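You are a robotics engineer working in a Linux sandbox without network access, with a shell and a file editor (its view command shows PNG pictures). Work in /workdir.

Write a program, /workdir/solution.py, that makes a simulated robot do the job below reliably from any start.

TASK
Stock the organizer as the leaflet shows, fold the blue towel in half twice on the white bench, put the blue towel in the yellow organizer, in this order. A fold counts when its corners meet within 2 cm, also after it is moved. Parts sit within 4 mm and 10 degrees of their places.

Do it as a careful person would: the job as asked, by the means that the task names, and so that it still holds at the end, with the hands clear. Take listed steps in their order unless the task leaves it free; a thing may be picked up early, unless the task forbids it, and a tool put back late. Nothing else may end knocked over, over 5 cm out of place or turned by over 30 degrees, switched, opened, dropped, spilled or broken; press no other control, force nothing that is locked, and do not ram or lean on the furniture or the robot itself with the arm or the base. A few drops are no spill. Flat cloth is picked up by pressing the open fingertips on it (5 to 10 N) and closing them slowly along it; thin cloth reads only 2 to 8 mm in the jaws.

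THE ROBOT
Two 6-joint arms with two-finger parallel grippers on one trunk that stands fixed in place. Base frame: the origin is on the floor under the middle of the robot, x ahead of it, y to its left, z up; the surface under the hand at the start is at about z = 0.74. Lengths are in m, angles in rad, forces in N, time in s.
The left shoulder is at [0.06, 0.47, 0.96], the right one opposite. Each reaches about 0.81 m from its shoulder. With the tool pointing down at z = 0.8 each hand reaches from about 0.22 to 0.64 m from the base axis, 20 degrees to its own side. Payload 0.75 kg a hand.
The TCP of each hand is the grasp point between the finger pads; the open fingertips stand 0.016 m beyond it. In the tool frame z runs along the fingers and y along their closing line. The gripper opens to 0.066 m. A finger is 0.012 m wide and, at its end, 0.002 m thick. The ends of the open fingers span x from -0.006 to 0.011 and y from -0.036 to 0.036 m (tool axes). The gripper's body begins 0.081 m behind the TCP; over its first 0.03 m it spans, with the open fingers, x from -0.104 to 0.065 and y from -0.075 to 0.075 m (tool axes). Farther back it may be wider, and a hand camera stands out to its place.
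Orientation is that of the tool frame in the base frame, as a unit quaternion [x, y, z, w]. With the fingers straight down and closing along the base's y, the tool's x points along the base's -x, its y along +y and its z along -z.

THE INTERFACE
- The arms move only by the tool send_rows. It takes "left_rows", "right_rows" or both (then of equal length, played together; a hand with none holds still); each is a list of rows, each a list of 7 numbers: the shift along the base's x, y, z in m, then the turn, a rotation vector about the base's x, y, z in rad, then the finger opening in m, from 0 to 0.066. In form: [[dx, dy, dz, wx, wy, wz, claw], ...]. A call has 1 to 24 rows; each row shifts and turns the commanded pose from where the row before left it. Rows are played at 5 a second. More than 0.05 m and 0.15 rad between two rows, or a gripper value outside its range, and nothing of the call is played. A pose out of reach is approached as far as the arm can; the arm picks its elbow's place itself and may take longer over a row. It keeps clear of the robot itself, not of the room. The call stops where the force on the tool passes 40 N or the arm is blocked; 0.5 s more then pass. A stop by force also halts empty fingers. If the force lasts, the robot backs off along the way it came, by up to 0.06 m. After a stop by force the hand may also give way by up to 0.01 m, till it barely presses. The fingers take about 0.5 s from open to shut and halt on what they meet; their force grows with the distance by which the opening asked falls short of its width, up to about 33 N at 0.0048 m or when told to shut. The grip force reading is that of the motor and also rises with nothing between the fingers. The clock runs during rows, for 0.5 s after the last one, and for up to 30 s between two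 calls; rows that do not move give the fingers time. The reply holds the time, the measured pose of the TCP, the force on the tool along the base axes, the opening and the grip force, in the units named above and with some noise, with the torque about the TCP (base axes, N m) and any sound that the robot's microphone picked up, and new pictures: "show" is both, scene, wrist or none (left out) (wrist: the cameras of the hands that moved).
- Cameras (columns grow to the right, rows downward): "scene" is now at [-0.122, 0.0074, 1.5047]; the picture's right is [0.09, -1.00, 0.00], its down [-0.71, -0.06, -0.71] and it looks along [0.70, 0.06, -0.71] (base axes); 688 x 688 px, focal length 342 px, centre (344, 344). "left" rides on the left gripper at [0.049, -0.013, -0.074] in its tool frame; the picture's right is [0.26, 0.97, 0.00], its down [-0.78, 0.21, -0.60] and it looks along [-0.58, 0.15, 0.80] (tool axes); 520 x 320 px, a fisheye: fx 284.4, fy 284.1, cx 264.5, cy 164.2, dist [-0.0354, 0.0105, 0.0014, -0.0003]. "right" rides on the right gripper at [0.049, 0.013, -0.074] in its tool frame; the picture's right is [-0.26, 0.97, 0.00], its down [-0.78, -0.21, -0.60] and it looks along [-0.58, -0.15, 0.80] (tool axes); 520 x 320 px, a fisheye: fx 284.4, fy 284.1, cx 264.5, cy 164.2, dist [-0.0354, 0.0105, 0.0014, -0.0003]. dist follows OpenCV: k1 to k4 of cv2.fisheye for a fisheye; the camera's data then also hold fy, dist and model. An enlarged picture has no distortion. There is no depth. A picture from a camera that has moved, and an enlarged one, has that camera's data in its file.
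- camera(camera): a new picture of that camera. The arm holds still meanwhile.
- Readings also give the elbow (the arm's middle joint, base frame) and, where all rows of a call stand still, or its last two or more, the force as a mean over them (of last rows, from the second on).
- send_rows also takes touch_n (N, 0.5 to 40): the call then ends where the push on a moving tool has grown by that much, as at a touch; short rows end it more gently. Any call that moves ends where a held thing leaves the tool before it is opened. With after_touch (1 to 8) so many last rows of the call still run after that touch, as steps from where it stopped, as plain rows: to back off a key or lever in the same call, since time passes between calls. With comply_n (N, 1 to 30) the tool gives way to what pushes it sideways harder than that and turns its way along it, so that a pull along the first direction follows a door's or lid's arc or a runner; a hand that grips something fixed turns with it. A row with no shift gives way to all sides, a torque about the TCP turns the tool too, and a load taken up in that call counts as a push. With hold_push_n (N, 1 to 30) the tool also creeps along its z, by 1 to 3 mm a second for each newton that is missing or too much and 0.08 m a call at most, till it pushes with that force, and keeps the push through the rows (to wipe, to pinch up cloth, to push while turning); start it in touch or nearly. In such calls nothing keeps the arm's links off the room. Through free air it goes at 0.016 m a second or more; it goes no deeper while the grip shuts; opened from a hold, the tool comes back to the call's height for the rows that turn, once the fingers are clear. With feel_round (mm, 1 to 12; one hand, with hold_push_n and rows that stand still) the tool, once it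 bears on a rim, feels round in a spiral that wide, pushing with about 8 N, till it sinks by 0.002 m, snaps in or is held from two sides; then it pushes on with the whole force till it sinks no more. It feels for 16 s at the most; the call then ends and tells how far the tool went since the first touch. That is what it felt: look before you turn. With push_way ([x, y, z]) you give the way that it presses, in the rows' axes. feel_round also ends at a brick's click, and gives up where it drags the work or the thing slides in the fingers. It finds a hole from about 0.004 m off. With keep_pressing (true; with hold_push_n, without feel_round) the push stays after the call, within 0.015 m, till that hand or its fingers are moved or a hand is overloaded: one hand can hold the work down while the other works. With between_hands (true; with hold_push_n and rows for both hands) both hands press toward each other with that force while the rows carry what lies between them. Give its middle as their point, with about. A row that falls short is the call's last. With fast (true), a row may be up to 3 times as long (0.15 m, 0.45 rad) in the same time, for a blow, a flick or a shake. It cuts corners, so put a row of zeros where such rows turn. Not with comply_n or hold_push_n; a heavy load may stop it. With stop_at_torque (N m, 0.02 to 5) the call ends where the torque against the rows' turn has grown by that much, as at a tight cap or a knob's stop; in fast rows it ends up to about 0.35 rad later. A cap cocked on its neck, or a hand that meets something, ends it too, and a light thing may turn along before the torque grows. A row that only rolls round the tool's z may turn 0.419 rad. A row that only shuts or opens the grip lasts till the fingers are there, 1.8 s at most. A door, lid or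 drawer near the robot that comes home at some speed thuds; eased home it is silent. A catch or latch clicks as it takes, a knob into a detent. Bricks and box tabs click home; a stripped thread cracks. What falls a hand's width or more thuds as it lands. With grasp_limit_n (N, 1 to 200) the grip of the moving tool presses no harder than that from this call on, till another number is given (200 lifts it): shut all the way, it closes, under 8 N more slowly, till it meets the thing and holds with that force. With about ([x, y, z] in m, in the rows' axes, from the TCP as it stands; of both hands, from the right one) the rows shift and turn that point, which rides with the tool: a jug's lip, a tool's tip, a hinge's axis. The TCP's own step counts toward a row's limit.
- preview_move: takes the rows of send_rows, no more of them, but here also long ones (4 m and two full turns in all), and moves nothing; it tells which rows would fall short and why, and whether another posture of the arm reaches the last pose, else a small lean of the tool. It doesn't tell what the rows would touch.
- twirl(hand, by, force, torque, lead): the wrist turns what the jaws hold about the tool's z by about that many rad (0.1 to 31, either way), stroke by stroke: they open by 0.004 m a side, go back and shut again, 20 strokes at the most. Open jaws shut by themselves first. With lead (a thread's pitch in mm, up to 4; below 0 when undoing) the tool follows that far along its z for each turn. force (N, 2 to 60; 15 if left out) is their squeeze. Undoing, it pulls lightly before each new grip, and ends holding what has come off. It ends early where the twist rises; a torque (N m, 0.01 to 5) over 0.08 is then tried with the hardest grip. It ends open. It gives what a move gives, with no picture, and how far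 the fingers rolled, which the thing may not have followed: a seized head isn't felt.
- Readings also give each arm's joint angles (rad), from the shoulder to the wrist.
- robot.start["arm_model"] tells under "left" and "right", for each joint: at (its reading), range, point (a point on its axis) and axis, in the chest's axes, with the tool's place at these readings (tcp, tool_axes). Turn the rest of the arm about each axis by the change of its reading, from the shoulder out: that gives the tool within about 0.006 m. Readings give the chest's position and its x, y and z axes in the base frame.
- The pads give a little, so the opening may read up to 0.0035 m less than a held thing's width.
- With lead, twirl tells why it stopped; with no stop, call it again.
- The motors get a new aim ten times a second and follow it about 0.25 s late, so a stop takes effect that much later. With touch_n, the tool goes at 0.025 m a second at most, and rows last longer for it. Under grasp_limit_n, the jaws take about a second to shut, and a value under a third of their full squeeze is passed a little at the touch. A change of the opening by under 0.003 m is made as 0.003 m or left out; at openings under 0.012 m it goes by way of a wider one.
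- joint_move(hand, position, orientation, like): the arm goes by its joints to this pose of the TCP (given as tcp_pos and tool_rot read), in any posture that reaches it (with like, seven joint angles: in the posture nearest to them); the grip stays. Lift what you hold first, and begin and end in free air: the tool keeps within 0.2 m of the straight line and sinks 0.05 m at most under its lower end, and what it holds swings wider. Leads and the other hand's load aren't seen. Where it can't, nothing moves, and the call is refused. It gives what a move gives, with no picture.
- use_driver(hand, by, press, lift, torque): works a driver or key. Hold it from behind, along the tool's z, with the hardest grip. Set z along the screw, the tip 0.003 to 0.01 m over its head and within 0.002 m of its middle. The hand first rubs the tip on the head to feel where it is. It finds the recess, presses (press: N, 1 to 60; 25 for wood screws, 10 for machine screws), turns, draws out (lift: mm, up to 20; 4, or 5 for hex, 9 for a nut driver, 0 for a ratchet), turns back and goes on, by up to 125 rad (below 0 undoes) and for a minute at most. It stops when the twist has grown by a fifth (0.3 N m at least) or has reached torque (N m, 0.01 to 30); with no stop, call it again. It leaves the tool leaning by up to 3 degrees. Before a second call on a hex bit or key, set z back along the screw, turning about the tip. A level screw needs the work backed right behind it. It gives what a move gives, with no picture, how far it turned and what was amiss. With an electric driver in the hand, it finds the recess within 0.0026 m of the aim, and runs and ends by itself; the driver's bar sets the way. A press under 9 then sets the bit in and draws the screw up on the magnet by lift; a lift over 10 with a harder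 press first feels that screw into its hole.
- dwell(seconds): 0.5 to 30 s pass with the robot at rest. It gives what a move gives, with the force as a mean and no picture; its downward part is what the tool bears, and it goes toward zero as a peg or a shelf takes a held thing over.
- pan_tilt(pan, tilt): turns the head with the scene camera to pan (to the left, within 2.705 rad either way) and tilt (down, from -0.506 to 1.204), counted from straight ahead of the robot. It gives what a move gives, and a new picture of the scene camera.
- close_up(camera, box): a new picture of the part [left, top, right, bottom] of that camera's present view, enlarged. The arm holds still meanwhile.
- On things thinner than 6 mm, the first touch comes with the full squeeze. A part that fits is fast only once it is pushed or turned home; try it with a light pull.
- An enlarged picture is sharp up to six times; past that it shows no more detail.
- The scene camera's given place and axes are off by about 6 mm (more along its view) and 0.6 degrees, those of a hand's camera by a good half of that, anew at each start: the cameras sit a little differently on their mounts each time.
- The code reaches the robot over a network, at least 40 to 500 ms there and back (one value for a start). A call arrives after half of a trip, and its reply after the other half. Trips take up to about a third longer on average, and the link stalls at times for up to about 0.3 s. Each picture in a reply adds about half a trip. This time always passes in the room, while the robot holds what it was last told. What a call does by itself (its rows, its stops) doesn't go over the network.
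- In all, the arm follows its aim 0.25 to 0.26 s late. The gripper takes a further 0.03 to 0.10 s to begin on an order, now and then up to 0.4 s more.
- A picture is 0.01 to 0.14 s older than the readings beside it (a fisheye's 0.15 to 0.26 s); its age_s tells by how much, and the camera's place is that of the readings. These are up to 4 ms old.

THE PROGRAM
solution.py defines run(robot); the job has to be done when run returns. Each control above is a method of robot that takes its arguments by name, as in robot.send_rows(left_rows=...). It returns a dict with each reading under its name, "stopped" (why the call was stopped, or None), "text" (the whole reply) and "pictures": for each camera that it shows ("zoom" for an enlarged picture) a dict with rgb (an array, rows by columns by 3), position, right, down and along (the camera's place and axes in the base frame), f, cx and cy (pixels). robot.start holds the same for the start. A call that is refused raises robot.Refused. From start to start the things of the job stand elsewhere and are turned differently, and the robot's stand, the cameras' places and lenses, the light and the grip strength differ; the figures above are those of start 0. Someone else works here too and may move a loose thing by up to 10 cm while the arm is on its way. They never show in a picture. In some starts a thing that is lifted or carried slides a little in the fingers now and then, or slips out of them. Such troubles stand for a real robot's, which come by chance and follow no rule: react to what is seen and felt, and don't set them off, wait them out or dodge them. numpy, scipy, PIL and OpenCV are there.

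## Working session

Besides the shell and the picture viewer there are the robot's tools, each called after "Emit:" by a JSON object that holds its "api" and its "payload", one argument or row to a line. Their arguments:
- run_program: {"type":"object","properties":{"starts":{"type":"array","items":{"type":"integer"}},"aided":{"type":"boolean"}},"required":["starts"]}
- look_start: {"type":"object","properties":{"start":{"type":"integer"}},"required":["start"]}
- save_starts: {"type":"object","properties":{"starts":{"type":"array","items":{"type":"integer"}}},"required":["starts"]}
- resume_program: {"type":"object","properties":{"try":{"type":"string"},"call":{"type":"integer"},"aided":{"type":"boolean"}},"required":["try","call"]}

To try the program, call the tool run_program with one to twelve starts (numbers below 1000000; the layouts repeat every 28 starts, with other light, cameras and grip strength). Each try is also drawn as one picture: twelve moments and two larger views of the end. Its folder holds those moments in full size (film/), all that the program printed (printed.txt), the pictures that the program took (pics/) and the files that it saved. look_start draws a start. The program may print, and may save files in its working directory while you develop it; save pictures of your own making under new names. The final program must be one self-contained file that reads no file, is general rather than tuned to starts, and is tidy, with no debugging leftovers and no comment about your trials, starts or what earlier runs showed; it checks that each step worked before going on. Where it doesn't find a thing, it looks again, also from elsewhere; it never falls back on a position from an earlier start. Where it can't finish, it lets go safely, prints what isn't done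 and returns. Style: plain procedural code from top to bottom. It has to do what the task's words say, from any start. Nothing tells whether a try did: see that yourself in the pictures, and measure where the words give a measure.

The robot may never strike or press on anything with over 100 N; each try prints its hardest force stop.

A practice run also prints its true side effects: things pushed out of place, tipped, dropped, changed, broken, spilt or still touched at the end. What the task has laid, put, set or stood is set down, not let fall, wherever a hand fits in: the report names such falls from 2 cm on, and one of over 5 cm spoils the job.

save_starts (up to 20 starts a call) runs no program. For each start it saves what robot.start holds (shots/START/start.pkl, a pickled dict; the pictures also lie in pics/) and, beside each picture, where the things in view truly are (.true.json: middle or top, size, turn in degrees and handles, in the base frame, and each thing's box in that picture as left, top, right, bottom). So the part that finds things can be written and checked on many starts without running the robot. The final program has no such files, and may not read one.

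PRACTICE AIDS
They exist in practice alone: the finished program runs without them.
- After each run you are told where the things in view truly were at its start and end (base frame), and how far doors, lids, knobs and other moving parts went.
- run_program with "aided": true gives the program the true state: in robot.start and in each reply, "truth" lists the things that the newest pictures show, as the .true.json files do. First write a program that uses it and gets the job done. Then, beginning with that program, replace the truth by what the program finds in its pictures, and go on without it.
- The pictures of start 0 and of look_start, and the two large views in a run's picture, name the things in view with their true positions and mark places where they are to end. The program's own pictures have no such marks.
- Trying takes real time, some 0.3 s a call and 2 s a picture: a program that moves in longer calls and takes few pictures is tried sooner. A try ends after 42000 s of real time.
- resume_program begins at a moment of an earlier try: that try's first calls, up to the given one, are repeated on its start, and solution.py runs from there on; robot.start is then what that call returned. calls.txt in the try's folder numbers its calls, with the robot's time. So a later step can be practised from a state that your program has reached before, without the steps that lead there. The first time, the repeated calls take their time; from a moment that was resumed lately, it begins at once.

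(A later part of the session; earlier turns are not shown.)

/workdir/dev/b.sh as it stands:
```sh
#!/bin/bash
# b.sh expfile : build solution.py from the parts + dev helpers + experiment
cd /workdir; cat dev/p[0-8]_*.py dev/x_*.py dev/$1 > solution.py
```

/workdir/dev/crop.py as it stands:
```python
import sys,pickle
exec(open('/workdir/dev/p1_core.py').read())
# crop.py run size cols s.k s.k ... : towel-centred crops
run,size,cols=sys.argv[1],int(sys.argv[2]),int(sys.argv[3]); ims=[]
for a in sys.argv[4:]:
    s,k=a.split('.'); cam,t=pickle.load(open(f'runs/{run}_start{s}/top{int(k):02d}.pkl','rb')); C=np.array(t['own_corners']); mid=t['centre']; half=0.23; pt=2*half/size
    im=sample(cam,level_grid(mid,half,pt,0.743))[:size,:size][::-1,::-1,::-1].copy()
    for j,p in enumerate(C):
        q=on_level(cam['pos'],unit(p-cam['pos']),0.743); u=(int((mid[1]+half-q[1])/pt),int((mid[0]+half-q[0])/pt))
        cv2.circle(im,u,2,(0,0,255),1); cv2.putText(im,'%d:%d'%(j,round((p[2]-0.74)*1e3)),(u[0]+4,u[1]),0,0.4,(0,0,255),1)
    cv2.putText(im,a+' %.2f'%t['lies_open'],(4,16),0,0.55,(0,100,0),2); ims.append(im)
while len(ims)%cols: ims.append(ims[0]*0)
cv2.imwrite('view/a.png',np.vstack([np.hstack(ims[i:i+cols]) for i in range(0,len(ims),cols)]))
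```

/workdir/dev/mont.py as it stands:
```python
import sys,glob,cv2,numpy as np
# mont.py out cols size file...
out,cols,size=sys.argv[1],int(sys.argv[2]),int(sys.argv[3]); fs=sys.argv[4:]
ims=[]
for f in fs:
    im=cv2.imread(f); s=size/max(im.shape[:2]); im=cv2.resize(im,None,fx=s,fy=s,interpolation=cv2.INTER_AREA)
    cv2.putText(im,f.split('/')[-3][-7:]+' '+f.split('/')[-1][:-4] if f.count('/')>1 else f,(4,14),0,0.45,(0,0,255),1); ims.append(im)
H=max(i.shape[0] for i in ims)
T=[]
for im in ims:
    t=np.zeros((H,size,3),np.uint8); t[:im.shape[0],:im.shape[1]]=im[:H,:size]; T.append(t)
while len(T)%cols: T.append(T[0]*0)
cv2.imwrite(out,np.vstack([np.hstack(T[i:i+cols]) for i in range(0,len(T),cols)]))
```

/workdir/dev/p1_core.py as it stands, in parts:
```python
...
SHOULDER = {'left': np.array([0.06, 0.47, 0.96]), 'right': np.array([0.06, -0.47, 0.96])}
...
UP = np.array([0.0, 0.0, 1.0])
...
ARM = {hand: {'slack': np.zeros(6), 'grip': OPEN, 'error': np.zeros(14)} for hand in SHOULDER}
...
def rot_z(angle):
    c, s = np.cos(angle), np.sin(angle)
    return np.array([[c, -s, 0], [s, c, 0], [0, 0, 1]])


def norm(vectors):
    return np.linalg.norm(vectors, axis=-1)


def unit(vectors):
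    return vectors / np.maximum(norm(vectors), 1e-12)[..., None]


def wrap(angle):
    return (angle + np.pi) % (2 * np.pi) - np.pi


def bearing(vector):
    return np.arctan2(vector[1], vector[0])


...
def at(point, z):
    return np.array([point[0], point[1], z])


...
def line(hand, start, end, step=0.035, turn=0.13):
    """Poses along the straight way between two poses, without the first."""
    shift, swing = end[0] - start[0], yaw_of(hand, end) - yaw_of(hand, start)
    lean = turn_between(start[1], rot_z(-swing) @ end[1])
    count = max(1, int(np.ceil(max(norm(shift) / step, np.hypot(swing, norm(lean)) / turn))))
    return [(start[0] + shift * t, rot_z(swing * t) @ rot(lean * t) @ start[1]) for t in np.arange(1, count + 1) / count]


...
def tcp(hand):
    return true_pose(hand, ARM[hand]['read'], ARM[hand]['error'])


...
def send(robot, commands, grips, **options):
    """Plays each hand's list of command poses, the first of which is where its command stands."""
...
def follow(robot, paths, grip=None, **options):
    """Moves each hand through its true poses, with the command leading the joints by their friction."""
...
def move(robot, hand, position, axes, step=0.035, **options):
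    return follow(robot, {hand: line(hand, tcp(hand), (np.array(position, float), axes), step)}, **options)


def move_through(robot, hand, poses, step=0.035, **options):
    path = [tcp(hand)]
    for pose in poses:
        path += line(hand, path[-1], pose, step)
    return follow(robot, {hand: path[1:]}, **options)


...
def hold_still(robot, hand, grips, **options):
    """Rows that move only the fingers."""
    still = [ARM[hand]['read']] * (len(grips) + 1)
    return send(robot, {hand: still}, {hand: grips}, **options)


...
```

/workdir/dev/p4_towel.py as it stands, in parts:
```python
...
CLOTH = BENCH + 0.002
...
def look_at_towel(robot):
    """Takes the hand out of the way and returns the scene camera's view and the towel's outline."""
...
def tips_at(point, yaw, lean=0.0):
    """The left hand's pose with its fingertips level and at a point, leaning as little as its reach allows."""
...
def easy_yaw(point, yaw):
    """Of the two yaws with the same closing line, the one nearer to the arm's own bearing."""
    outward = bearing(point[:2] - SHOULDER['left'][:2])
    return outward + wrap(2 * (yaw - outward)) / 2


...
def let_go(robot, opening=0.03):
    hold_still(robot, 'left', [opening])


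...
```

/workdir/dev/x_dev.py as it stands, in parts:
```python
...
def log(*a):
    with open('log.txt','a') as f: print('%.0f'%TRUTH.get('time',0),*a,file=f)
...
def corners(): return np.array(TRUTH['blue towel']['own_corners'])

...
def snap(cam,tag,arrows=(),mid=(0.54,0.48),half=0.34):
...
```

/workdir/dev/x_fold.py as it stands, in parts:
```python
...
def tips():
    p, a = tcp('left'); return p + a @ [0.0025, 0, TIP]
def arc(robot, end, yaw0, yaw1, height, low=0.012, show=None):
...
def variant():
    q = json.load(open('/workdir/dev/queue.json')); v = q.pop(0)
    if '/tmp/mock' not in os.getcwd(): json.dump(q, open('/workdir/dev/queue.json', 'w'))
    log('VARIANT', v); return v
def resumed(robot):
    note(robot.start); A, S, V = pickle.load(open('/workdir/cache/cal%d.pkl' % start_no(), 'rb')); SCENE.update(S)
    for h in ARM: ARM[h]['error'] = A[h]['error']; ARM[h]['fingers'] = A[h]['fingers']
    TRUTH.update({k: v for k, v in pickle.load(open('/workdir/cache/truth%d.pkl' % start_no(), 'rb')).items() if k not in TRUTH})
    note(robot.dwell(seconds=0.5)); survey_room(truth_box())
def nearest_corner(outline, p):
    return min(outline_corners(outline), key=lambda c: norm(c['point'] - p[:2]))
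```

Emit:
{"api": "resume_program", "payload": {
  "try": "013_start6",
  "call": 69,
  "aided": true
}}

```text
start 6: the program ran to its end; ended at 215 s after 13 calls; force stops 0; side effects: none; picture: runs/014_start6/film.png
truly, at the start (base frame, m): yellow organizer middle [0.545, 0.011, 0.755], turned 4.0 degrees; brass pipe nipple middle [0.48, -0.306, 0.759], turned -107.0 degrees; brass pipe nipple middle [0.571, -0.476, 0.765], turned 33.0 degrees; brass pipe nipple middle [0.42, -0.244, 0.772], turned 158.0 degrees; brass pipe nipple middle [0.664, -0.391, 0.778], turned -115.0 degrees; brass pipe nipple middle [0.544, -0.302, 0.784], turned -59.0 degrees; brass pipe nipple middle [0.573, -0.247, 0.791], turned -77.0 degrees; black pipe nipple middle [0.694, -0.209, 0.759], turned 169.0 degrees; black pipe nipple middle [0.39, -0.454, 0.765], turned 31.0 degrees; black pipe nipple middle [0.612, -0.393, 0.772], turned -93.0 degrees; black pipe nipple middle [0.657, -0.459, 0.778], turned -100.0 degrees; black pipe nipple middle [0.497, -0.37, 0.784], turned 50.0 degrees; black pipe nipple middle [0.487, -0.462, 0.791], turned -159.0 degrees; blue towel middle [0.6, 0.361, 0.758], its own corners [[0.577, 0.347, 0.741], [0.552, 0.28, 0.76], [0.653, 0.236, 0.741], [0.686, 0.464, 0.741]], 31% lying open; white bench top [0.695, 0.115, 0.74], turned -90.0 degrees; yellow organizer top [0.541, 0.066, 0.744], turned 4.0 degrees
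truly, at the end (base frame, m): yellow organizer middle [0.545, 0.011, 0.755], turned 4.0 degrees; brass pipe nipple middle [0.48, -0.306, 0.759], turned -107.0 degrees; brass pipe nipple middle [0.571, -0.476, 0.765], turned 33.0 degrees; brass pipe nipple middle [0.42, -0.244, 0.772], turned 158.0 degrees; brass pipe nipple middle [0.664, -0.391, 0.778], turned -115.0 degrees; brass pipe nipple middle [0.544, -0.302, 0.784], turned -59.0 degrees; brass pipe nipple middle [0.573, -0.247, 0.791], turned -77.0 degrees; black pipe nipple middle [0.694, -0.209, 0.759], turned 169.0 degrees; black pipe nipple middle [0.39, -0.454, 0.765], turned 31.0 degrees; black pipe nipple middle [0.612, -0.393, 0.772], turned -93.0 degrees; black pipe nipple middle [0.657, -0.459, 0.778], turned -100.0 degrees; black pipe nipple middle [0.497, -0.37, 0.784], turned 50.0 degrees; black pipe nipple middle [0.487, -0.462, 0.791], turned -159.0 degrees; blue towel middle [0.515, 0.609, 0.747], its own corners [[0.348, 0.694, 0.753], [0.392, 0.65, 0.768], [0.643, 0.49, 0.741], [0.673, 0.719, 0.741]], 58% lying open; white bench top [0.695, 0.115, 0.74], turned -90.0 degrees; yellow organizer top [0.541, 0.066, 0.744], turned 4.0 degrees
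```

```bash
cd /workdir; ls runs | tail -2; cat runs/014*/log.txt; ls runs/014*/pics
```

```text
013_start7
014_start6
194 VARIANT {'off': 0.015, 'bite': 0.028, 'open': 0.045, 'pin': 0.7, 'h': 0.07}
195 TOP 0 flat 0.98 [0.361 0.688 0.755 0.394 0.405 0.741 0.721 0.447 0.744 0.68  0.737 0.741]
195 P [0.3654 0.6917 0.3939 0.4115 0.72   0.4559 0.6794 0.7354]
205   edge pinch 0.0015 tip-hem [-0.0026  0.0111] z 0.7415210482472555
210   arc end [0.3867 0.6648 0.7594] want [0.384 0.666] 0.0015
214 TOP 1 one 0.58 [0.348 0.694 0.753 0.392 0.65  0.768 0.643 0.49  0.741 0.673 0.719 0.741]
093_zoom.json
093_zoom.png
097_zoom.json
097_zoom.png
098_zoom.json
098_zoom.png
102_left.json
102_left.png
103_left.json
103_left.png
103_scene.json
103_scene.png
104_left.json
104_left.png
104_scene.json
104_scene.png
107_zoom.json
107_zoom.png
```

```bash
cd /workdir; python3 dev/crop.py 014 520 2 6.0 6.1; cp view/a.png view/b.png; python3 dev/mont.py view/c.png 3 520 runs/014_start6/pics/10[234]_left.png; python3 - <<'E'
import cv2,numpy as np
b=cv2.imread('view/b.png'); c=cv2.imread('view/c.png'); s=cv2.imread('runs/014_start6/pics/103_scene.png')[180:440,60:320]; s=cv2.resize(s,(520,520))
top=np.hstack([b,s]); print(top.shape,c.shape)
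cv2.imwrite('view/a.png',np.vstack([top,c[:, :top.shape[1]]]))
E
```

```text
(520, 1560, 3) (320, 1560, 3)
```

View /workdir/view/a.png

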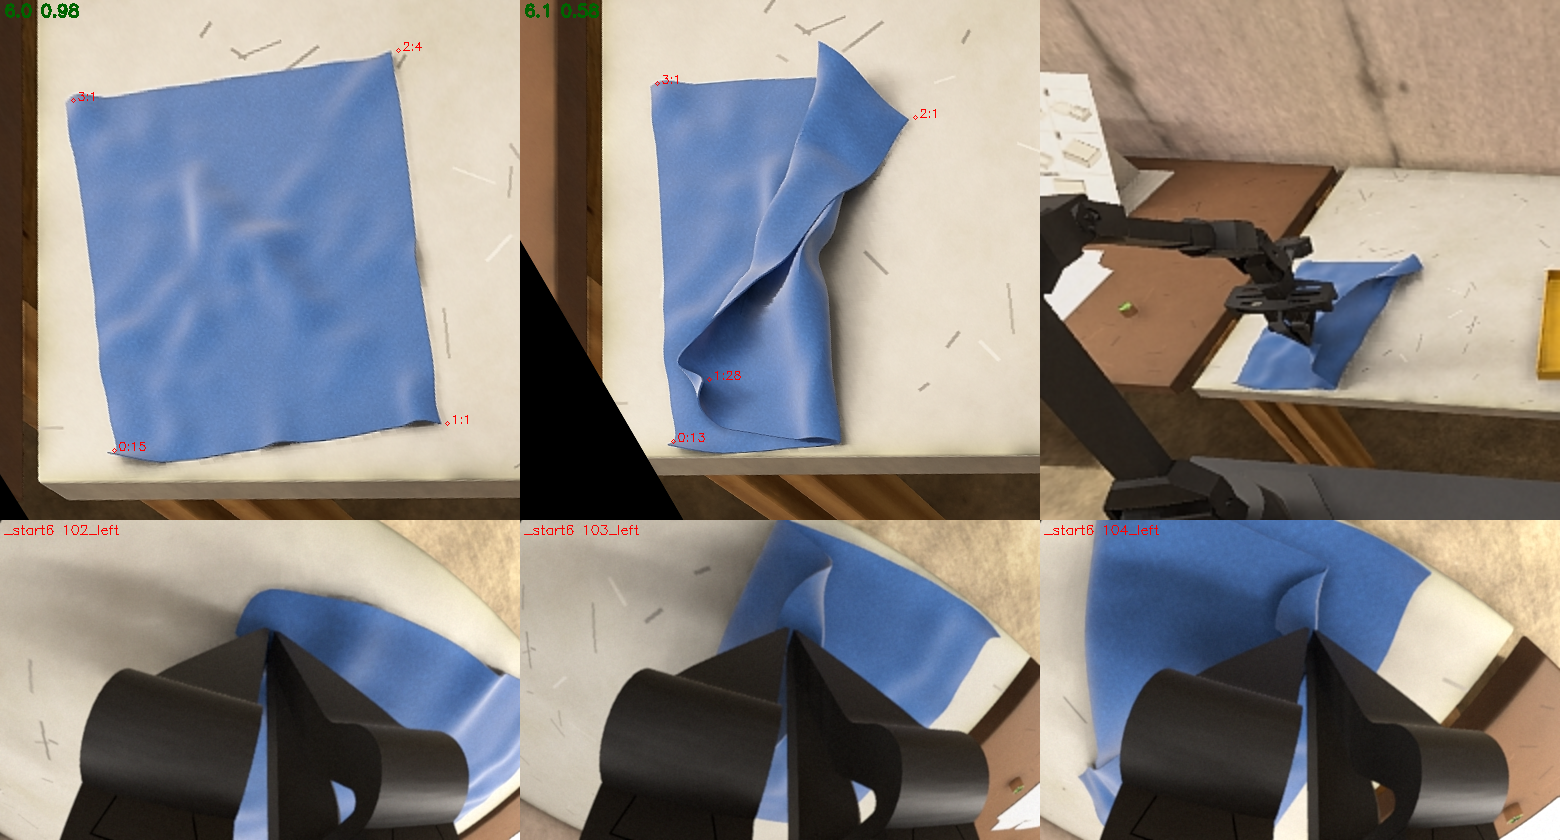

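```bash
cd /workdir
cat >> dev/x_fold.py <<'E'
OFF = np.array([0.0, 0.003, 0.0])
def tc(): return corners() + OFF
def rel(k, tag):
    log('   ', tag, 'corner-tips', ((tc()[k] - tips()) * 1e3).round(), 'w', ARM['left']['width'])
def nip(robot, k, corner, bis, way, bite, opening=0.036, force=7, pin=0.0):
    """inner finger on corner+bite*bis; way = closing direction (inward). Returns yaw."""
    yaw = easy_yaw(corner, bearing(way) + np.pi / 2)
    first = corner + bite * bis - opening / 2 * way
    pose = tips_at(at(first, CLOTH), yaw)
    if pose is None: log('  unreachable'); return None
    position, axes = pose
    near = (position + 0.010 * UP, axes)
    move_through(robot, 'left', [(at(position, 0.82), axes)], 0.048, grip=opening)
    move(robot, 'left', *near, 0.025)
    err = at(tcp('left')[0] - position, 0); log('    near err', (err * 1e3).round(1))
    follow(robot, {'left': line('left', tcp('left'), (position - 0.004 * UP - 0.5 * err, axes), 0.006)}, show='wrist'); rel(k, 'down')
    r = ARM['left']['read']; shift = at(pin * opening / 2 * way, 0); ts = np.r_[0, 0, 0, np.linspace(0, 1, 5)[1:], 1]
    send(robot, {'left': [(r[0] + t * shift, r[1]) for t in ts]}, {'left': list(opening * (1 - ts[1:]))}, hold_push_n=force)
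    p, a = tcp('left'); ARM['left']['slack'][1] = 1
    move(robot, 'left', at(p, position[2] + 0.012), axes, 0.008, grip=0, show='wrist'); rel(k, 'nipped')
    return yaw if ARM['left']['width'] > 0.0008 else None
def release(robot, k, opening=0.02):
    hold_still(robot, 'left', [opening], show='wrist'); rel(k, 'opened')
    p, a = tcp('left'); move(robot, 'left', p + 0.04 * UP, a, 0.015, show='wrist'); log('    after', (tc() * 1e3).round().ravel())
def turned(yaw, way0, way1):
    return yaw + wrap(bearing(way1) - bearing(way0))
E
cat > dev/e4.py <<'E'

def run(robot):
    resumed(robot); v = variant()
    cam, outline = look_at_towel(robot)
    A, B, C, D = tc()[[1, 2, 3, 0], :2]
    ex, ey = unit(B - A), unit(D - A); bis = unit(ex + ey)
    for t in range(3):
        yaw = nip(robot, 1, tc()[1, :2], bis, bis, v['bite'] + 0.004 * t)
        if yaw is not None: break
        let_go(robot)
    else: return
    bis2 = unit(ex - ey); y1 = turned(yaw, -bis, bis2)
    arc(robot, D + 0.5 * v['bite'] * bis2 - v['over'] * bis2, yaw, y1, v['h'], show='wrist'); rel(1, 'carried')
    p = tips_at(at(tc()[0, :2] + 0.5 * v['bite'] * bis2, 0.749), y1); move(robot, 'left', *p, 0.01, show='wrist'); rel(1, 'back'); release(robot, 1)
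    cam, outline = look_at_towel(robot); snap(cam, 'one')
    for t in range(3):
        c = nearest_corner(outline, tc()[2]); bis = c['inward']; log('  B', c['point'], tc()[2], bis, c['angle'])
        ways = [rot_z(a)[:2, :2] @ bis for a in (0, 0.3, -0.3, 0.6, -0.6, 0.8, -0.8)]
        def cost(w):
            p = tips_at(at(c['point'], CLOTH), easy_yaw(c['point'], bearing(w) + np.pi / 2))
            return 9 if p is None else np.arccos(-p[1][2, 2]) + 0.3 * np.arccos(min(1, w @ bis))
        way = min(ways, key=cost)
        yaw = nip(robot, 2, tc()[2, :2], bis, way, v['bite'] + 0.004 * t)
        if yaw is not None: break
        let_go(robot); cam, outline = look_at_towel(robot)
    else: return
    bis2 = unit(-ex - ey); C = tc()[3, :2]
    y1 = turned(yaw, -way, -ey); log('  yaws', yaw, y1)
    arc(robot, C + 0.5 * v['bite'] * bis2, yaw, y1, v['h'], show='wrist'); rel(2, 'carried')
    p = tips_at(at(tc()[3, :2] + 0.5 * v['bite'] * bis2, 0.749), y1)
    if p is not None: move(robot, 'left', *p, 0.01, show='wrist'); rel(2, 'back')
    release(robot, 2)
    cam, outline = look_at_towel(robot); snap(cam, 'two'); T = tc(); log('GAPS', norm(T[0] - T[1]), norm(T[2] - T[3]))
E
echo '[{"bite":0.014,"over":0.015,"h":0.07}]' > dev/queue.json; dev/b.sh e4.py; python3 dev/mock.py 6
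```

```text
mock ok: calls 27 sim s 47 pics 17
```

Emit:
{"api": "resume_program", "payload": {
  "try": "013_start6",
  "call": 69,
  "aided": true
}}

```text
start 6: the program ran to its end; ended at 271 s after 38 calls; force stops 0; side effects: none; picture: runs/015_start6/film.png
truly, at the start (base frame, m): yellow organizer middle [0.545, 0.011, 0.755], turned 4.0 degrees; brass pipe nipple middle [0.48, -0.306, 0.759], turned -107.0 degrees; brass pipe nipple middle [0.571, -0.476, 0.765], turned 33.0 degrees; brass pipe nipple middle [0.42, -0.244, 0.772], turned 158.0 degrees; brass pipe nipple middle [0.664, -0.391, 0.778], turned -115.0 degrees; brass pipe nipple middle [0.544, -0.302, 0.784], turned -59.0 degrees; brass pipe nipple middle [0.573, -0.247, 0.791], turned -77.0 degrees; black pipe nipple middle [0.694, -0.209, 0.759], turned 169.0 degrees; black pipe nipple middle [0.39, -0.454, 0.765], turned 31.0 degrees; black pipe nipple middle [0.612, -0.393, 0.772], turned -93.0 degrees; black pipe nipple middle [0.657, -0.459, 0.778], turned -100.0 degrees; black pipe nipple middle [0.497, -0.37, 0.784], turned 50.0 degrees; black pipe nipple middle [0.487, -0.462, 0.791], turned -159.0 degrees; blue towel middle [0.6, 0.361, 0.758], its own corners [[0.577, 0.347, 0.741], [0.552, 0.28, 0.76], [0.653, 0.236, 0.741], [0.686, 0.464, 0.741]], 31% lying open; white bench top [0.695, 0.115, 0.74], turned -90.0 degrees; yellow organizer top [0.541, 0.066, 0.744], turned 4.0 degrees
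truly, at the end (base frame, m): yellow organizer middle [0.545, 0.011, 0.755], turned 4.0 degrees; brass pipe nipple middle [0.48, -0.306, 0.759], turned -107.0 degrees; brass pipe nipple middle [0.571, -0.476, 0.765], turned 33.0 degrees; brass pipe nipple middle [0.42, -0.244, 0.772], turned 158.0 degrees; brass pipe nipple middle [0.664, -0.391, 0.778], turned -115.0 degrees; brass pipe nipple middle [0.544, -0.302, 0.784], turned -59.0 degrees; brass pipe nipple middle [0.573, -0.247, 0.791], turned -77.0 degrees; black pipe nipple middle [0.694, -0.209, 0.759], turned 169.0 degrees; black pipe nipple middle [0.39, -0.454, 0.765], turned 31.0 degrees; black pipe nipple middle [0.612, -0.393, 0.772], turned -93.0 degrees; black pipe nipple middle [0.657, -0.459, 0.778], turned -100.0 degrees; black pipe nipple middle [0.497, -0.37, 0.784], turned 50.0 degrees; black pipe nipple middle [0.487, -0.462, 0.791], turned -159.0 degrees; blue towel middle [0.545, 0.683, 0.746], its own corners [[0.372, 0.751, 0.752], [0.397, 0.725, 0.745], [0.695, 0.72, 0.787], [0.697, 0.766, 0.74]], 50% lying open; white bench top [0.695, 0.115, 0.74], turned -90.0 degrees; yellow organizer top [0.541, 0.066, 0.744], turned 4.0 degrees
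```

```bash
cd /workdir; cat runs/015*/log.txt; ls runs/015*/pics | grep png | tr '\n' ' '
```

```text
194 VARIANT {'bite': 0.014, 'over': 0.015, 'h': 0.07}
201     near err [-1.2 -0.9  0. ]
202     down corner-tips [ 2. -1. -0.] w 0.0357
211     nipped corner-tips [ 3. -4.  7.] w 0.0019
217   arc end [0.3552 0.694  0.7575] want [0.3547 0.6959] 0.0019
217     carried corner-tips [ 4. -1.  9.] w 0.0019
219     back corner-tips [ 4. -1. 10.] w 0.0019
220     opened corner-tips [-1.  7.  5.] w 0.0197
222     after [362. 791. 733. 361. 757. 746. 648. 587. 743. 674. 702. 741.]
224 TOP 0 one 0.57 [0.362 0.788 0.733 0.361 0.754 0.746 0.648 0.584 0.743 0.674 0.699 0.741]
224   B [0.665  0.5889] [0.648 0.587 0.743] [-0.9664 -0.257 ] 1.6707377564627435
231     near err [1.1 0.1 0. ]
232     down corner-tips [ -9. -15.   1.] w 0.0361
236     nipped corner-tips [ 5. -2. -1.] w 0.0
241   B [0.671  0.5867] [0.657 0.589 0.743] [-0.9731 -0.2304] 1.692493659858291
246     near err [ 1.5 -1.4  0. ]
248     down corner-tips [ 2. -7.  1.] w 0.0361
252     nipped corner-tips [ 2. -3.  0.] w 0.0013
252   yaws -0.7382604551195486 -3.0255091290861245
258   arc end [0.6767 0.7054 0.7807] want [0.6757 0.7145] 0.0013
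258     carried corner-tips [ 5. -2. -2.] w 0.0013
262     back corner-tips [ 3. -1. -2.] w 0.0013
263     opened corner-tips [27. 11. 16.] w 0.0202
265     after [372. 754. 752. 397. 728. 745. 695. 723. 787. 697. 769. 740.]
270 TOP 1 two 0.5 [0.372 0.751 0.752 0.397 0.725 0.745 0.695 0.72  0.787 0.697 0.766 0.74 ]
270 GAPS 0.0367423461417477 0.06579513659838399
094_zoom.png 097_zoom.png 098_zoom.png 101_left.png 104_left.png 105_left.png 107_left.png 108_left.png 109_left.png 110_left.png 112_zoom.png 113_zoom.png 117_left.png 119_left.png 123_zoom.png 126_left.png 129_left.png 130_left.png 131_left.png 133_left.png 134_left.png 135_left.png 138_zoom.png 
```

```bash
cd /workdir; cat > dev/show.py <<'E'
# show.py RUN START "tops" "wrist numbers" [size] : crops on top, wrist pictures below
import sys,os,glob,cv2,numpy as np
run,s,tops,ws=sys.argv[1:5]; size=int(sys.argv[5]) if len(sys.argv)>5 else 520; rows=[]
if tops:
    t=tops.split(); os.system(f"python3 dev/crop.py {run} {size} {len(t)} "+' '.join(f'{s}.{k}' for k in t)); rows.append(cv2.imread('view/a.png'))
W=[]
for n in ws.split():
    im=cv2.imread(glob.glob(f'runs/{run}_start{s}/pics/{int(n):03d}_[lr]*.png')[0])[0:240,65:455].copy(); cv2.putText(im,n,(4,16),0,0.6,(0,0,255),2); W.append(im)
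rows+=[np.hstack(W[i:i+4]) for i in range(0,len(W),4)]
w=max(r.shape[1] for r in rows); cv2.imwrite('view/a.png',np.vstack([np.pad(r,((0,0),(0,w-r.shape[1]),(0,0))) for r in rows]))
E
python3 dev/show.py 015 6 "0 1" "101 104 105 107 108 109 110 130"
```

```text
(no output)
```

View /workdir/view/a.png

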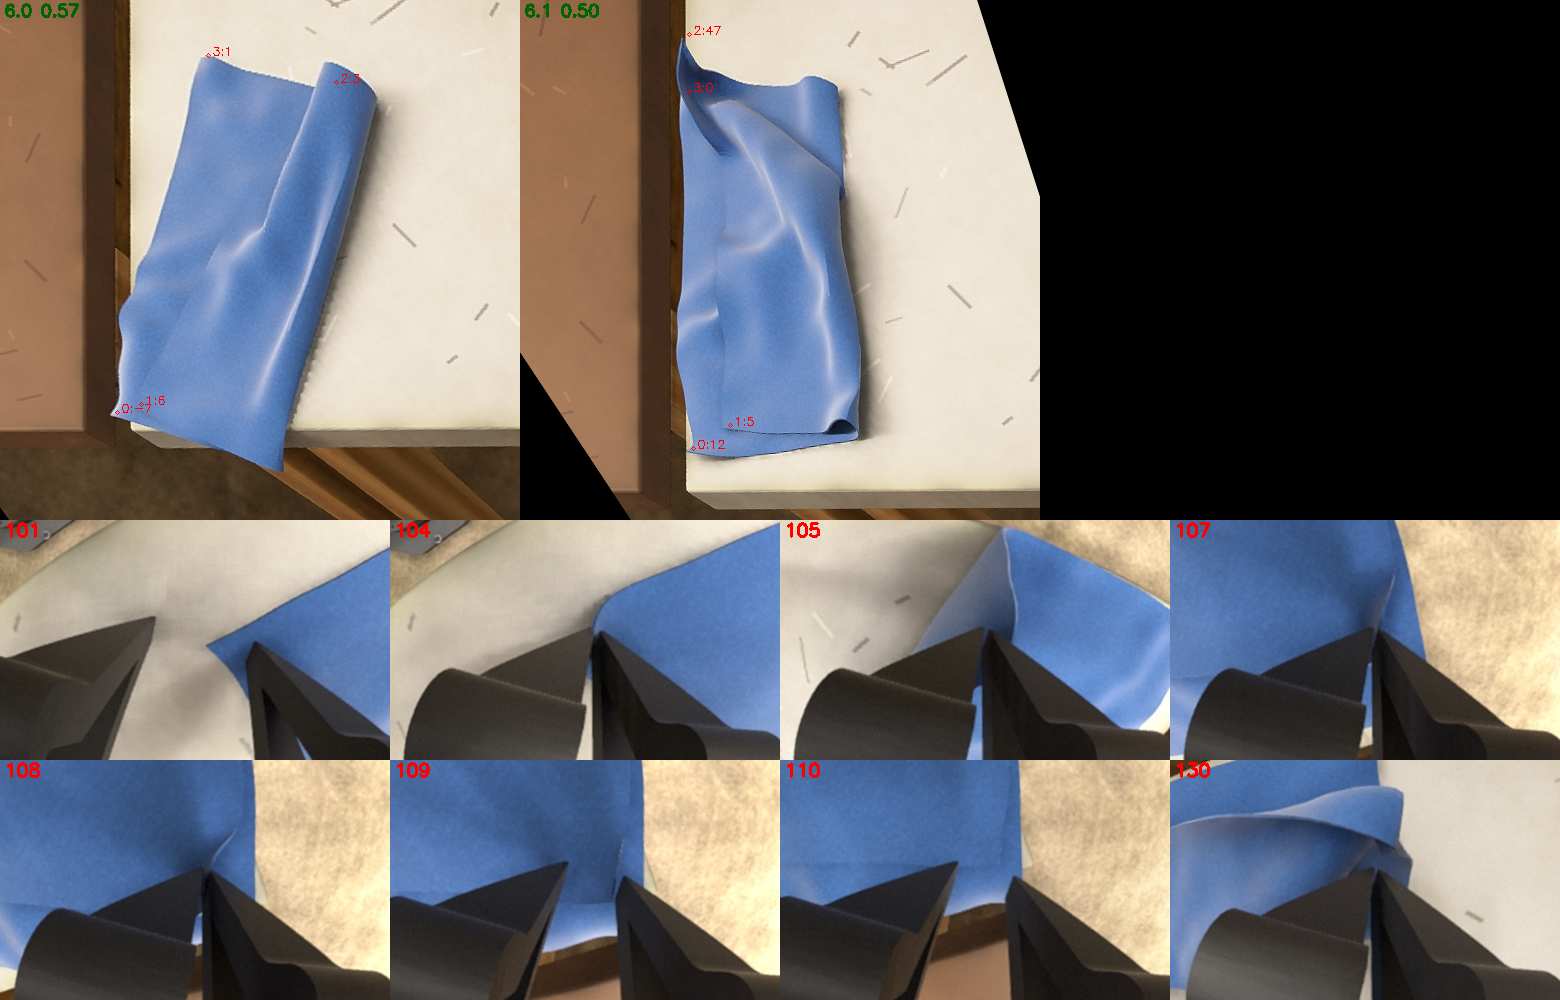

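```bash
cd /workdir
cat >> dev/x_fold.py <<'E'
def carry(robot, end, yaw0, yaw1, shape, last=0.02):
    """shape: list of (fraction of way, height / way)"""
    g = tips()[:2]; L = norm(end - g); pts = np.array([(0, 0.012 / L)] + list(shape) + [(1, last / L)]) * L
    s = np.r_[0, np.cumsum(norm(np.diff(pts, axis=0)))]; path = []
    for t in np.linspace(0, 1, int(s[-1] / 0.025) + 2)[1:]:
        a, z = [np.interp(t * s[-1], s, pts[:, k]) for k in (0, 1)]
        path.append(tips_at(at(g + (end - g) * a / L, CLOTH + z), yaw0 + t * (yaw1 - yaw0)))
    path = [p for p in path if p is not None]; n = len(path)
    follow(robot, {'left': path[:n // 2]}, show='scene'); log('    mid', (tc() * 1e3).round().ravel())
    follow(robot, {'left': path[n // 2:]}, show='wrist'); log('    end', (tc() * 1e3).round().ravel())
def best_way(point, bis):
    def cost(w):
        p = tips_at(at(point, CLOTH), easy_yaw(point, bearing(w) + np.pi / 2))
        return 9 if p is None else np.arccos(-p[1][2, 2]) + 0.3 * np.arccos(min(1, w @ bis))
    return min([rot_z(a)[:2, :2] @ bis for a in (0, 0.3, -0.3, 0.6, -0.6, 0.8, -0.8)], key=cost)
def fold_corner(robot, k, j, bis, bis2, shape, bite=0.014, opening=0.036, pin=0.0):
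    for t in range(2):
        way = best_way(tc()[k, :2], bis)
        yaw = nip(robot, k, tc()[k, :2], bis, way, bite + 0.004 * t, opening, pin=pin)
        if yaw is not None: break
        let_go(robot)
    else: return False
    y1 = turned(yaw, -way, best_way(tc()[j, :2], bis2)); out = bearing(tc()[j, :2] - SHOULDER['left'][:2])
    if abs(y1 - out) > 2.7: y1 -= np.sign(y1 - out) * np.pi
    log('  yaws', yaw, y1)
    carry(robot, tc()[j, :2] + 0.003 * bis2, yaw, y1, shape); rel(k, 'carried')
    p = tips_at(at(tc()[j, :2] + 0.003 * bis2, 0.749), y1)
    if p is not None: move(robot, 'left', *p, 0.01)
    release(robot, k); return True
E
cat > dev/e4.py <<'E'

def run(robot):
    resumed(robot); v = variant()
    cam, outline = look_at_towel(robot)
    A, B, C, D = tc()[[1, 2, 3, 0], :2]
    ex, ey = unit(B - A), unit(D - A)
    if not fold_corner(robot, 1, 0, unit(ex + ey), unit(ex - ey), v['a']): return
    cam, outline = look_at_towel(robot); snap(cam, 'one')
    c = nearest_corner(outline, tc()[2]); log('  B', c['point'], tc()[2], c['inward'], c['angle'])
    if norm(c['point'] - tc()[2, :2]) > 0.015: return
    if not fold_corner(robot, 2, 3, c['inward'], unit(-ex - ey), v['b']): return
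    cam, outline = look_at_towel(robot); snap(cam, 'two'); T = tc(); log('GAPS', norm(T[0] - T[1]), norm(T[2] - T[3]))
E
echo '[{"a":[[0.5,0.52],[0.6,0.46]],"b":[[0.4,0.6],[0.6,0.55]]},{"a":[[0.3,0.27],[0.7,0.38],[0.88,0.27]],"b":[[0.3,0.4],[0.7,0.45],[0.9,0.27]]}]' > dev/queue.json; dev/b.sh e4.py; python3 dev/mock.py 6
```

```text
mock ok: calls 15 sim s 25 pics 8
```

Emit:
{"api": "resume_program", "payload": {
  "try": "013_start6",
  "call": 69,
  "aided": true
}}

```text
start 6: the program ran to its end; ended at 236 s after 23 calls; force stops 0; side effects: none; picture: runs/016_start6/film.png
truly, at the start (base frame, m): yellow organizer middle [0.545, 0.011, 0.755], turned 4.0 degrees; brass pipe nipple middle [0.48, -0.306, 0.759], turned -107.0 degrees; brass pipe nipple middle [0.571, -0.476, 0.765], turned 33.0 degrees; brass pipe nipple middle [0.42, -0.244, 0.772], turned 158.0 degrees; brass pipe nipple middle [0.664, -0.391, 0.778], turned -115.0 degrees; brass pipe nipple middle [0.544, -0.302, 0.784], turned -59.0 degrees; brass pipe nipple middle [0.573, -0.247, 0.791], turned -77.0 degrees; black pipe nipple middle [0.694, -0.209, 0.759], turned 169.0 degrees; black pipe nipple middle [0.39, -0.454, 0.765], turned 31.0 degrees; black pipe nipple middle [0.612, -0.393, 0.772], turned -93.0 degrees; black pipe nipple middle [0.657, -0.459, 0.778], turned -100.0 degrees; black pipe nipple middle [0.497, -0.37, 0.784], turned 50.0 degrees; black pipe nipple middle [0.487, -0.462, 0.791], turned -159.0 degrees; blue towel middle [0.6, 0.361, 0.758], its own corners [[0.577, 0.347, 0.741], [0.552, 0.28, 0.76], [0.653, 0.236, 0.741], [0.686, 0.464, 0.741]], 31% lying open; white bench top [0.695, 0.115, 0.74], turned -90.0 degrees; yellow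 organizer top [0.541, 0.066, 0.744], turned 4.0 degrees
truly, at the end (base frame, m): yellow organizer middle [0.545, 0.011, 0.755], turned 4.0 degrees; brass pipe nipple middle [0.48, -0.306, 0.759], turned -107.0 degrees; brass pipe nipple middle [0.571, -0.476, 0.765], turned 33.0 degrees; brass pipe nipple middle [0.42, -0.244, 0.772], turned 158.0 degrees; brass pipe nipple middle [0.664, -0.391, 0.778], turned -115.0 degrees; brass pipe nipple middle [0.544, -0.302, 0.784], turned -59.0 degrees; brass pipe nipple middle [0.573, -0.247, 0.791], turned -77.0 degrees; black pipe nipple middle [0.694, -0.209, 0.759], turned 169.0 degrees; black pipe nipple middle [0.39, -0.454, 0.765], turned 31.0 degrees; black pipe nipple middle [0.612, -0.393, 0.772], turned -93.0 degrees; black pipe nipple middle [0.657, -0.459, 0.778], turned -100.0 degrees; black pipe nipple middle [0.497, -0.37, 0.784], turned 50.0 degrees; black pipe nipple middle [0.487, -0.462, 0.791], turned -159.0 degrees; blue towel middle [0.468, 0.652, 0.74], its own corners [[0.369, 0.791, 0.694], [0.349, 0.756, 0.748], [0.618, 0.557, 0.741], [0.662, 0.676, 0.741]], 62% lying open; white bench top [0.695, 0.115, 0.74], turned -90.0 degrees; yellow organizer top [0.541, 0.066, 0.744], turned 4.0 degrees
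```

Emit:
{"api": "resume_program", "payload": {
  "try": "013_start6",
  "call": 69,
  "aided": true
}}

```text
start 6: the program ran to its end; ended at 237 s after 23 calls; force stops 0; side effects: none; picture: runs/017_start6/film.png
truly, at the start (base frame, m): yellow organizer middle [0.545, 0.011, 0.755], turned 4.0 degrees; brass pipe nipple middle [0.48, -0.306, 0.759], turned -107.0 degrees; brass pipe nipple middle [0.571, -0.476, 0.765], turned 33.0 degrees; brass pipe nipple middle [0.42, -0.244, 0.772], turned 158.0 degrees; brass pipe nipple middle [0.664, -0.391, 0.778], turned -115.0 degrees; brass pipe nipple middle [0.544, -0.302, 0.784], turned -59.0 degrees; brass pipe nipple middle [0.573, -0.247, 0.791], turned -77.0 degrees; black pipe nipple middle [0.694, -0.209, 0.759], turned 169.0 degrees; black pipe nipple middle [0.39, -0.454, 0.765], turned 31.0 degrees; black pipe nipple middle [0.612, -0.393, 0.772], turned -93.0 degrees; black pipe nipple middle [0.657, -0.459, 0.778], turned -100.0 degrees; black pipe nipple middle [0.497, -0.37, 0.784], turned 50.0 degrees; black pipe nipple middle [0.487, -0.462, 0.791], turned -159.0 degrees; blue towel middle [0.6, 0.361, 0.758], its own corners [[0.577, 0.347, 0.741], [0.552, 0.28, 0.76], [0.653, 0.236, 0.741], [0.686, 0.464, 0.741]], 31% lying open; white bench top [0.695, 0.115, 0.74], turned -90.0 degrees; yellow organizer top [0.541, 0.066, 0.744], turned 4.0 degrees
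truly, at the end (base frame, m): yellow organizer middle [0.545, 0.011, 0.755], turned 4.0 degrees; brass pipe nipple middle [0.48, -0.306, 0.759], turned -107.0 degrees; brass pipe nipple middle [0.571, -0.476, 0.765], turned 33.0 degrees; brass pipe nipple middle [0.42, -0.244, 0.772], turned 158.0 degrees; brass pipe nipple middle [0.664, -0.391, 0.778], turned -115.0 degrees; brass pipe nipple middle [0.544, -0.302, 0.784], turned -59.0 degrees; brass pipe nipple middle [0.573, -0.247, 0.791], turned -77.0 degrees; black pipe nipple middle [0.694, -0.209, 0.759], turned 169.0 degrees; black pipe nipple middle [0.39, -0.454, 0.765], turned 31.0 degrees; black pipe nipple middle [0.612, -0.393, 0.772], turned -93.0 degrees; black pipe nipple middle [0.657, -0.459, 0.778], turned -100.0 degrees; black pipe nipple middle [0.497, -0.37, 0.784], turned 50.0 degrees; black pipe nipple middle [0.487, -0.462, 0.791], turned -159.0 degrees; blue towel middle [0.477, 0.644, 0.742], its own corners [[0.349, 0.787, 0.734], [0.347, 0.741, 0.745], [0.643, 0.587, 0.741], [0.663, 0.688, 0.741]], 61% lying open; white bench top [0.695, 0.115, 0.74], turned -90.0 degrees; yellow organizer top [0.541, 0.066, 0.744], turned 4.0 degrees
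```

```bash
cd /workdir; for r in 016 017; do cat runs/$r*/log.txt; stat -c '%w %y' runs/$r*/log.txt; done; python3 dev/crop.py 016 480 2 6.0 6.1; cp view/a.png view/b.png;  python3 dev/crop.py 017 480 2 6.0 6.1; python3 -c "
import cv2,numpy as np
cv2.imwrite('view/a.png',np.hstack([cv2.imread('view/b.png'),cv2.imread('view/a.png')]))"
```

```text
194 VARIANT {'a': [[0.5, 0.52], [0.6, 0.46]], 'b': [[0.4, 0.6], [0.6, 0.55]]}
201     near err [-0.2 -1.1  0. ]
202     down corner-tips [ 5. -1. -0.] w 0.0357
207     nipped corner-tips [ -1. -13.  -8.] w 0.0
211     near err [ 0.6 -1.1  0. ]
212     down corner-tips [ 1. -1. -1.] w 0.0357
222     nipped corner-tips [ 0. -1.  5.] w 0.0015
222   yaws -0.6634859080849581 0.9073104187099384
224     mid [348. 727. 755. 375. 527. 891. 635. 402. 742. 669. 696. 741.]
227     end [348. 749. 752. 353. 671. 773. 657. 560. 741. 669. 691. 741.]
227     carried corner-tips [ 3. -3.  7.] w 0.0015
230     opened corner-tips [-1.  9.  7.] w 0.0204
232     after [369. 794. 694. 349. 759. 748. 618. 560. 741. 662. 679. 741.]
234 TOP 0 one 0.62 [0.369 0.791 0.694 0.349 0.756 0.748 0.618 0.557 0.741 0.662 0.676 0.741]
234   B [0.5734 0.5061] [0.618 0.56  0.741] [-0.2063  0.9785] 1.9613808917849962
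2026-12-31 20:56:54.999781336 +0000 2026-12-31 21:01:54.047074150 +0000
194 VARIANT {'a': [[0.3, 0.27], [0.7, 0.38], [0.88, 0.27]], 'b': [[0.3, 0.4], [0.7, 0.45], [0.9, 0.27]]}
201     near err [-0.2 -1.1  0. ]
202     down corner-tips [ 4.  1. -0.] w 0.0357
212     nipped corner-tips [  0. -15.  -7.] w 0.0
216     near err [ 1.4 -1.1  0. ]
218     down corner-tips [ 0. -0. -0.] w 0.0357
223     nipped corner-tips [ 1. -1.  5.] w 0.0015
223   yaws -0.6634859080849584 0.9073104187099381
225     mid [349. 713. 756. 371. 537. 838. 657. 411. 744. 670. 706. 741.]
227     end [348. 737. 753. 352. 665. 775. 666. 584. 741. 670. 697. 741.]
227     carried corner-tips [ 2. -3.  7.] w 0.0015
231     opened corner-tips [-3.  6.  7.] w 0.0204
233     after [349. 790. 734. 347. 744. 745. 643. 590. 741. 663. 691. 741.]
235 TOP 0 one 0.61 [0.349 0.787 0.734 0.347 0.741 0.745 0.643 0.587 0.741 0.663 0.688 0.741]
235   B [0.6217 0.5332] [0.643 0.59  0.741] [-0.9707  0.2402] 0.9098556929722172
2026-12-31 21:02:41.907740182 +0000 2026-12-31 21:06:54.071060676 +0000Traceback (most recent call last):
  File "/workdir/dev/crop.py", line 6, in <module>
    s,k=a.split('.'); cam,t=pickle.load(open(f'runs/{run}_start{s}/top{int(k):02d}.pkl','rb')); C=np.array(t['own_corners']); mid=t['centre']; half=0.23; pt=2*half/size
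                                        ~~~~^^^^^^^^^^^^^^^^^^^^^^^^^^^^^^^^^^^^^^^^^^^^^^^^^
FileNotFoundError: [Errno 2] No such file or directory: 'runs/016_start6/top01.pkl'
Traceback (most recent call last):
  File "/workdir/dev/crop.py", line 6, in <module>
    s,k=a.split('.'); cam,t=pickle.load(open(f'runs/{run}_start{s}/top{int(k):02d}.pkl','rb')); C=np.array(t['own_corners']); mid=t['centre']; half=0.23; pt=2*half/size
                                        ~~~~^^^^^^^^^^^^^^^^^^^^^^^^^^^^^^^^^^^^^^^^^^^^^^^^^
FileNotFoundError: [Errno 2] No such file or directory: 'runs/017_start6/top01.pkl'
```

```bash
cd /workdir; ls runs/016_start6/pics | grep scene.png; python3 - <<'E'
import cv2,numpy as np,glob,os
rows=[]
for r in ('016','017'):
    os.system(f'python3 dev/crop.py {r} 440 1 6.0'); t=cv2.imread('view/a.png')
    s=cv2.imread(sorted(glob.glob(f'runs/{r}_start6/pics/*_scene.png'))[-1])[200:400,90:290]
    rows+= [cv2.resize(s,(440,440),interpolation=cv2.INTER_CUBIC),t]
cv2.imwrite('view/a.png',np.hstack(rows))
E
```

```text
112_scene.png
```

View /workdir/view/a.png

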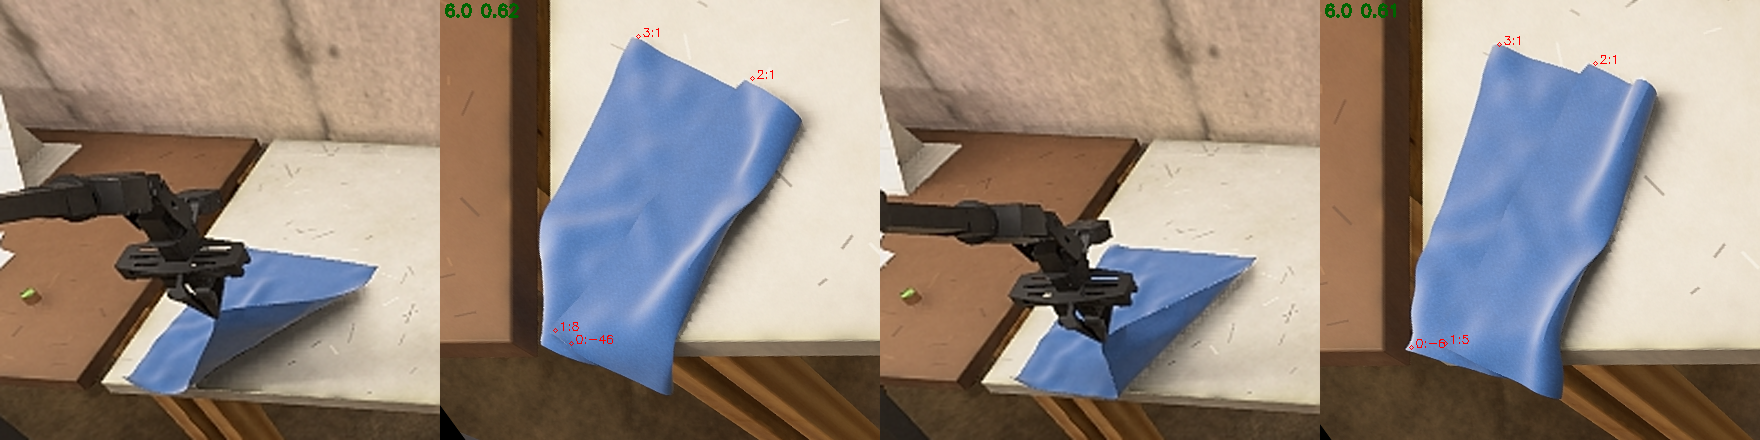

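```bash
cd /workdir
python3 dev/crop.py 013 315 6 0.0 0.1 0.2 1.0 1.1 1.2 1.3 1.4 2.0 2.1 2.2 2.3 3.0 3.1 3.3 3.4 7.0 7.1 7.2 7.3 7.4 7.5 6.1 6.2
```

```text
(no output)
```

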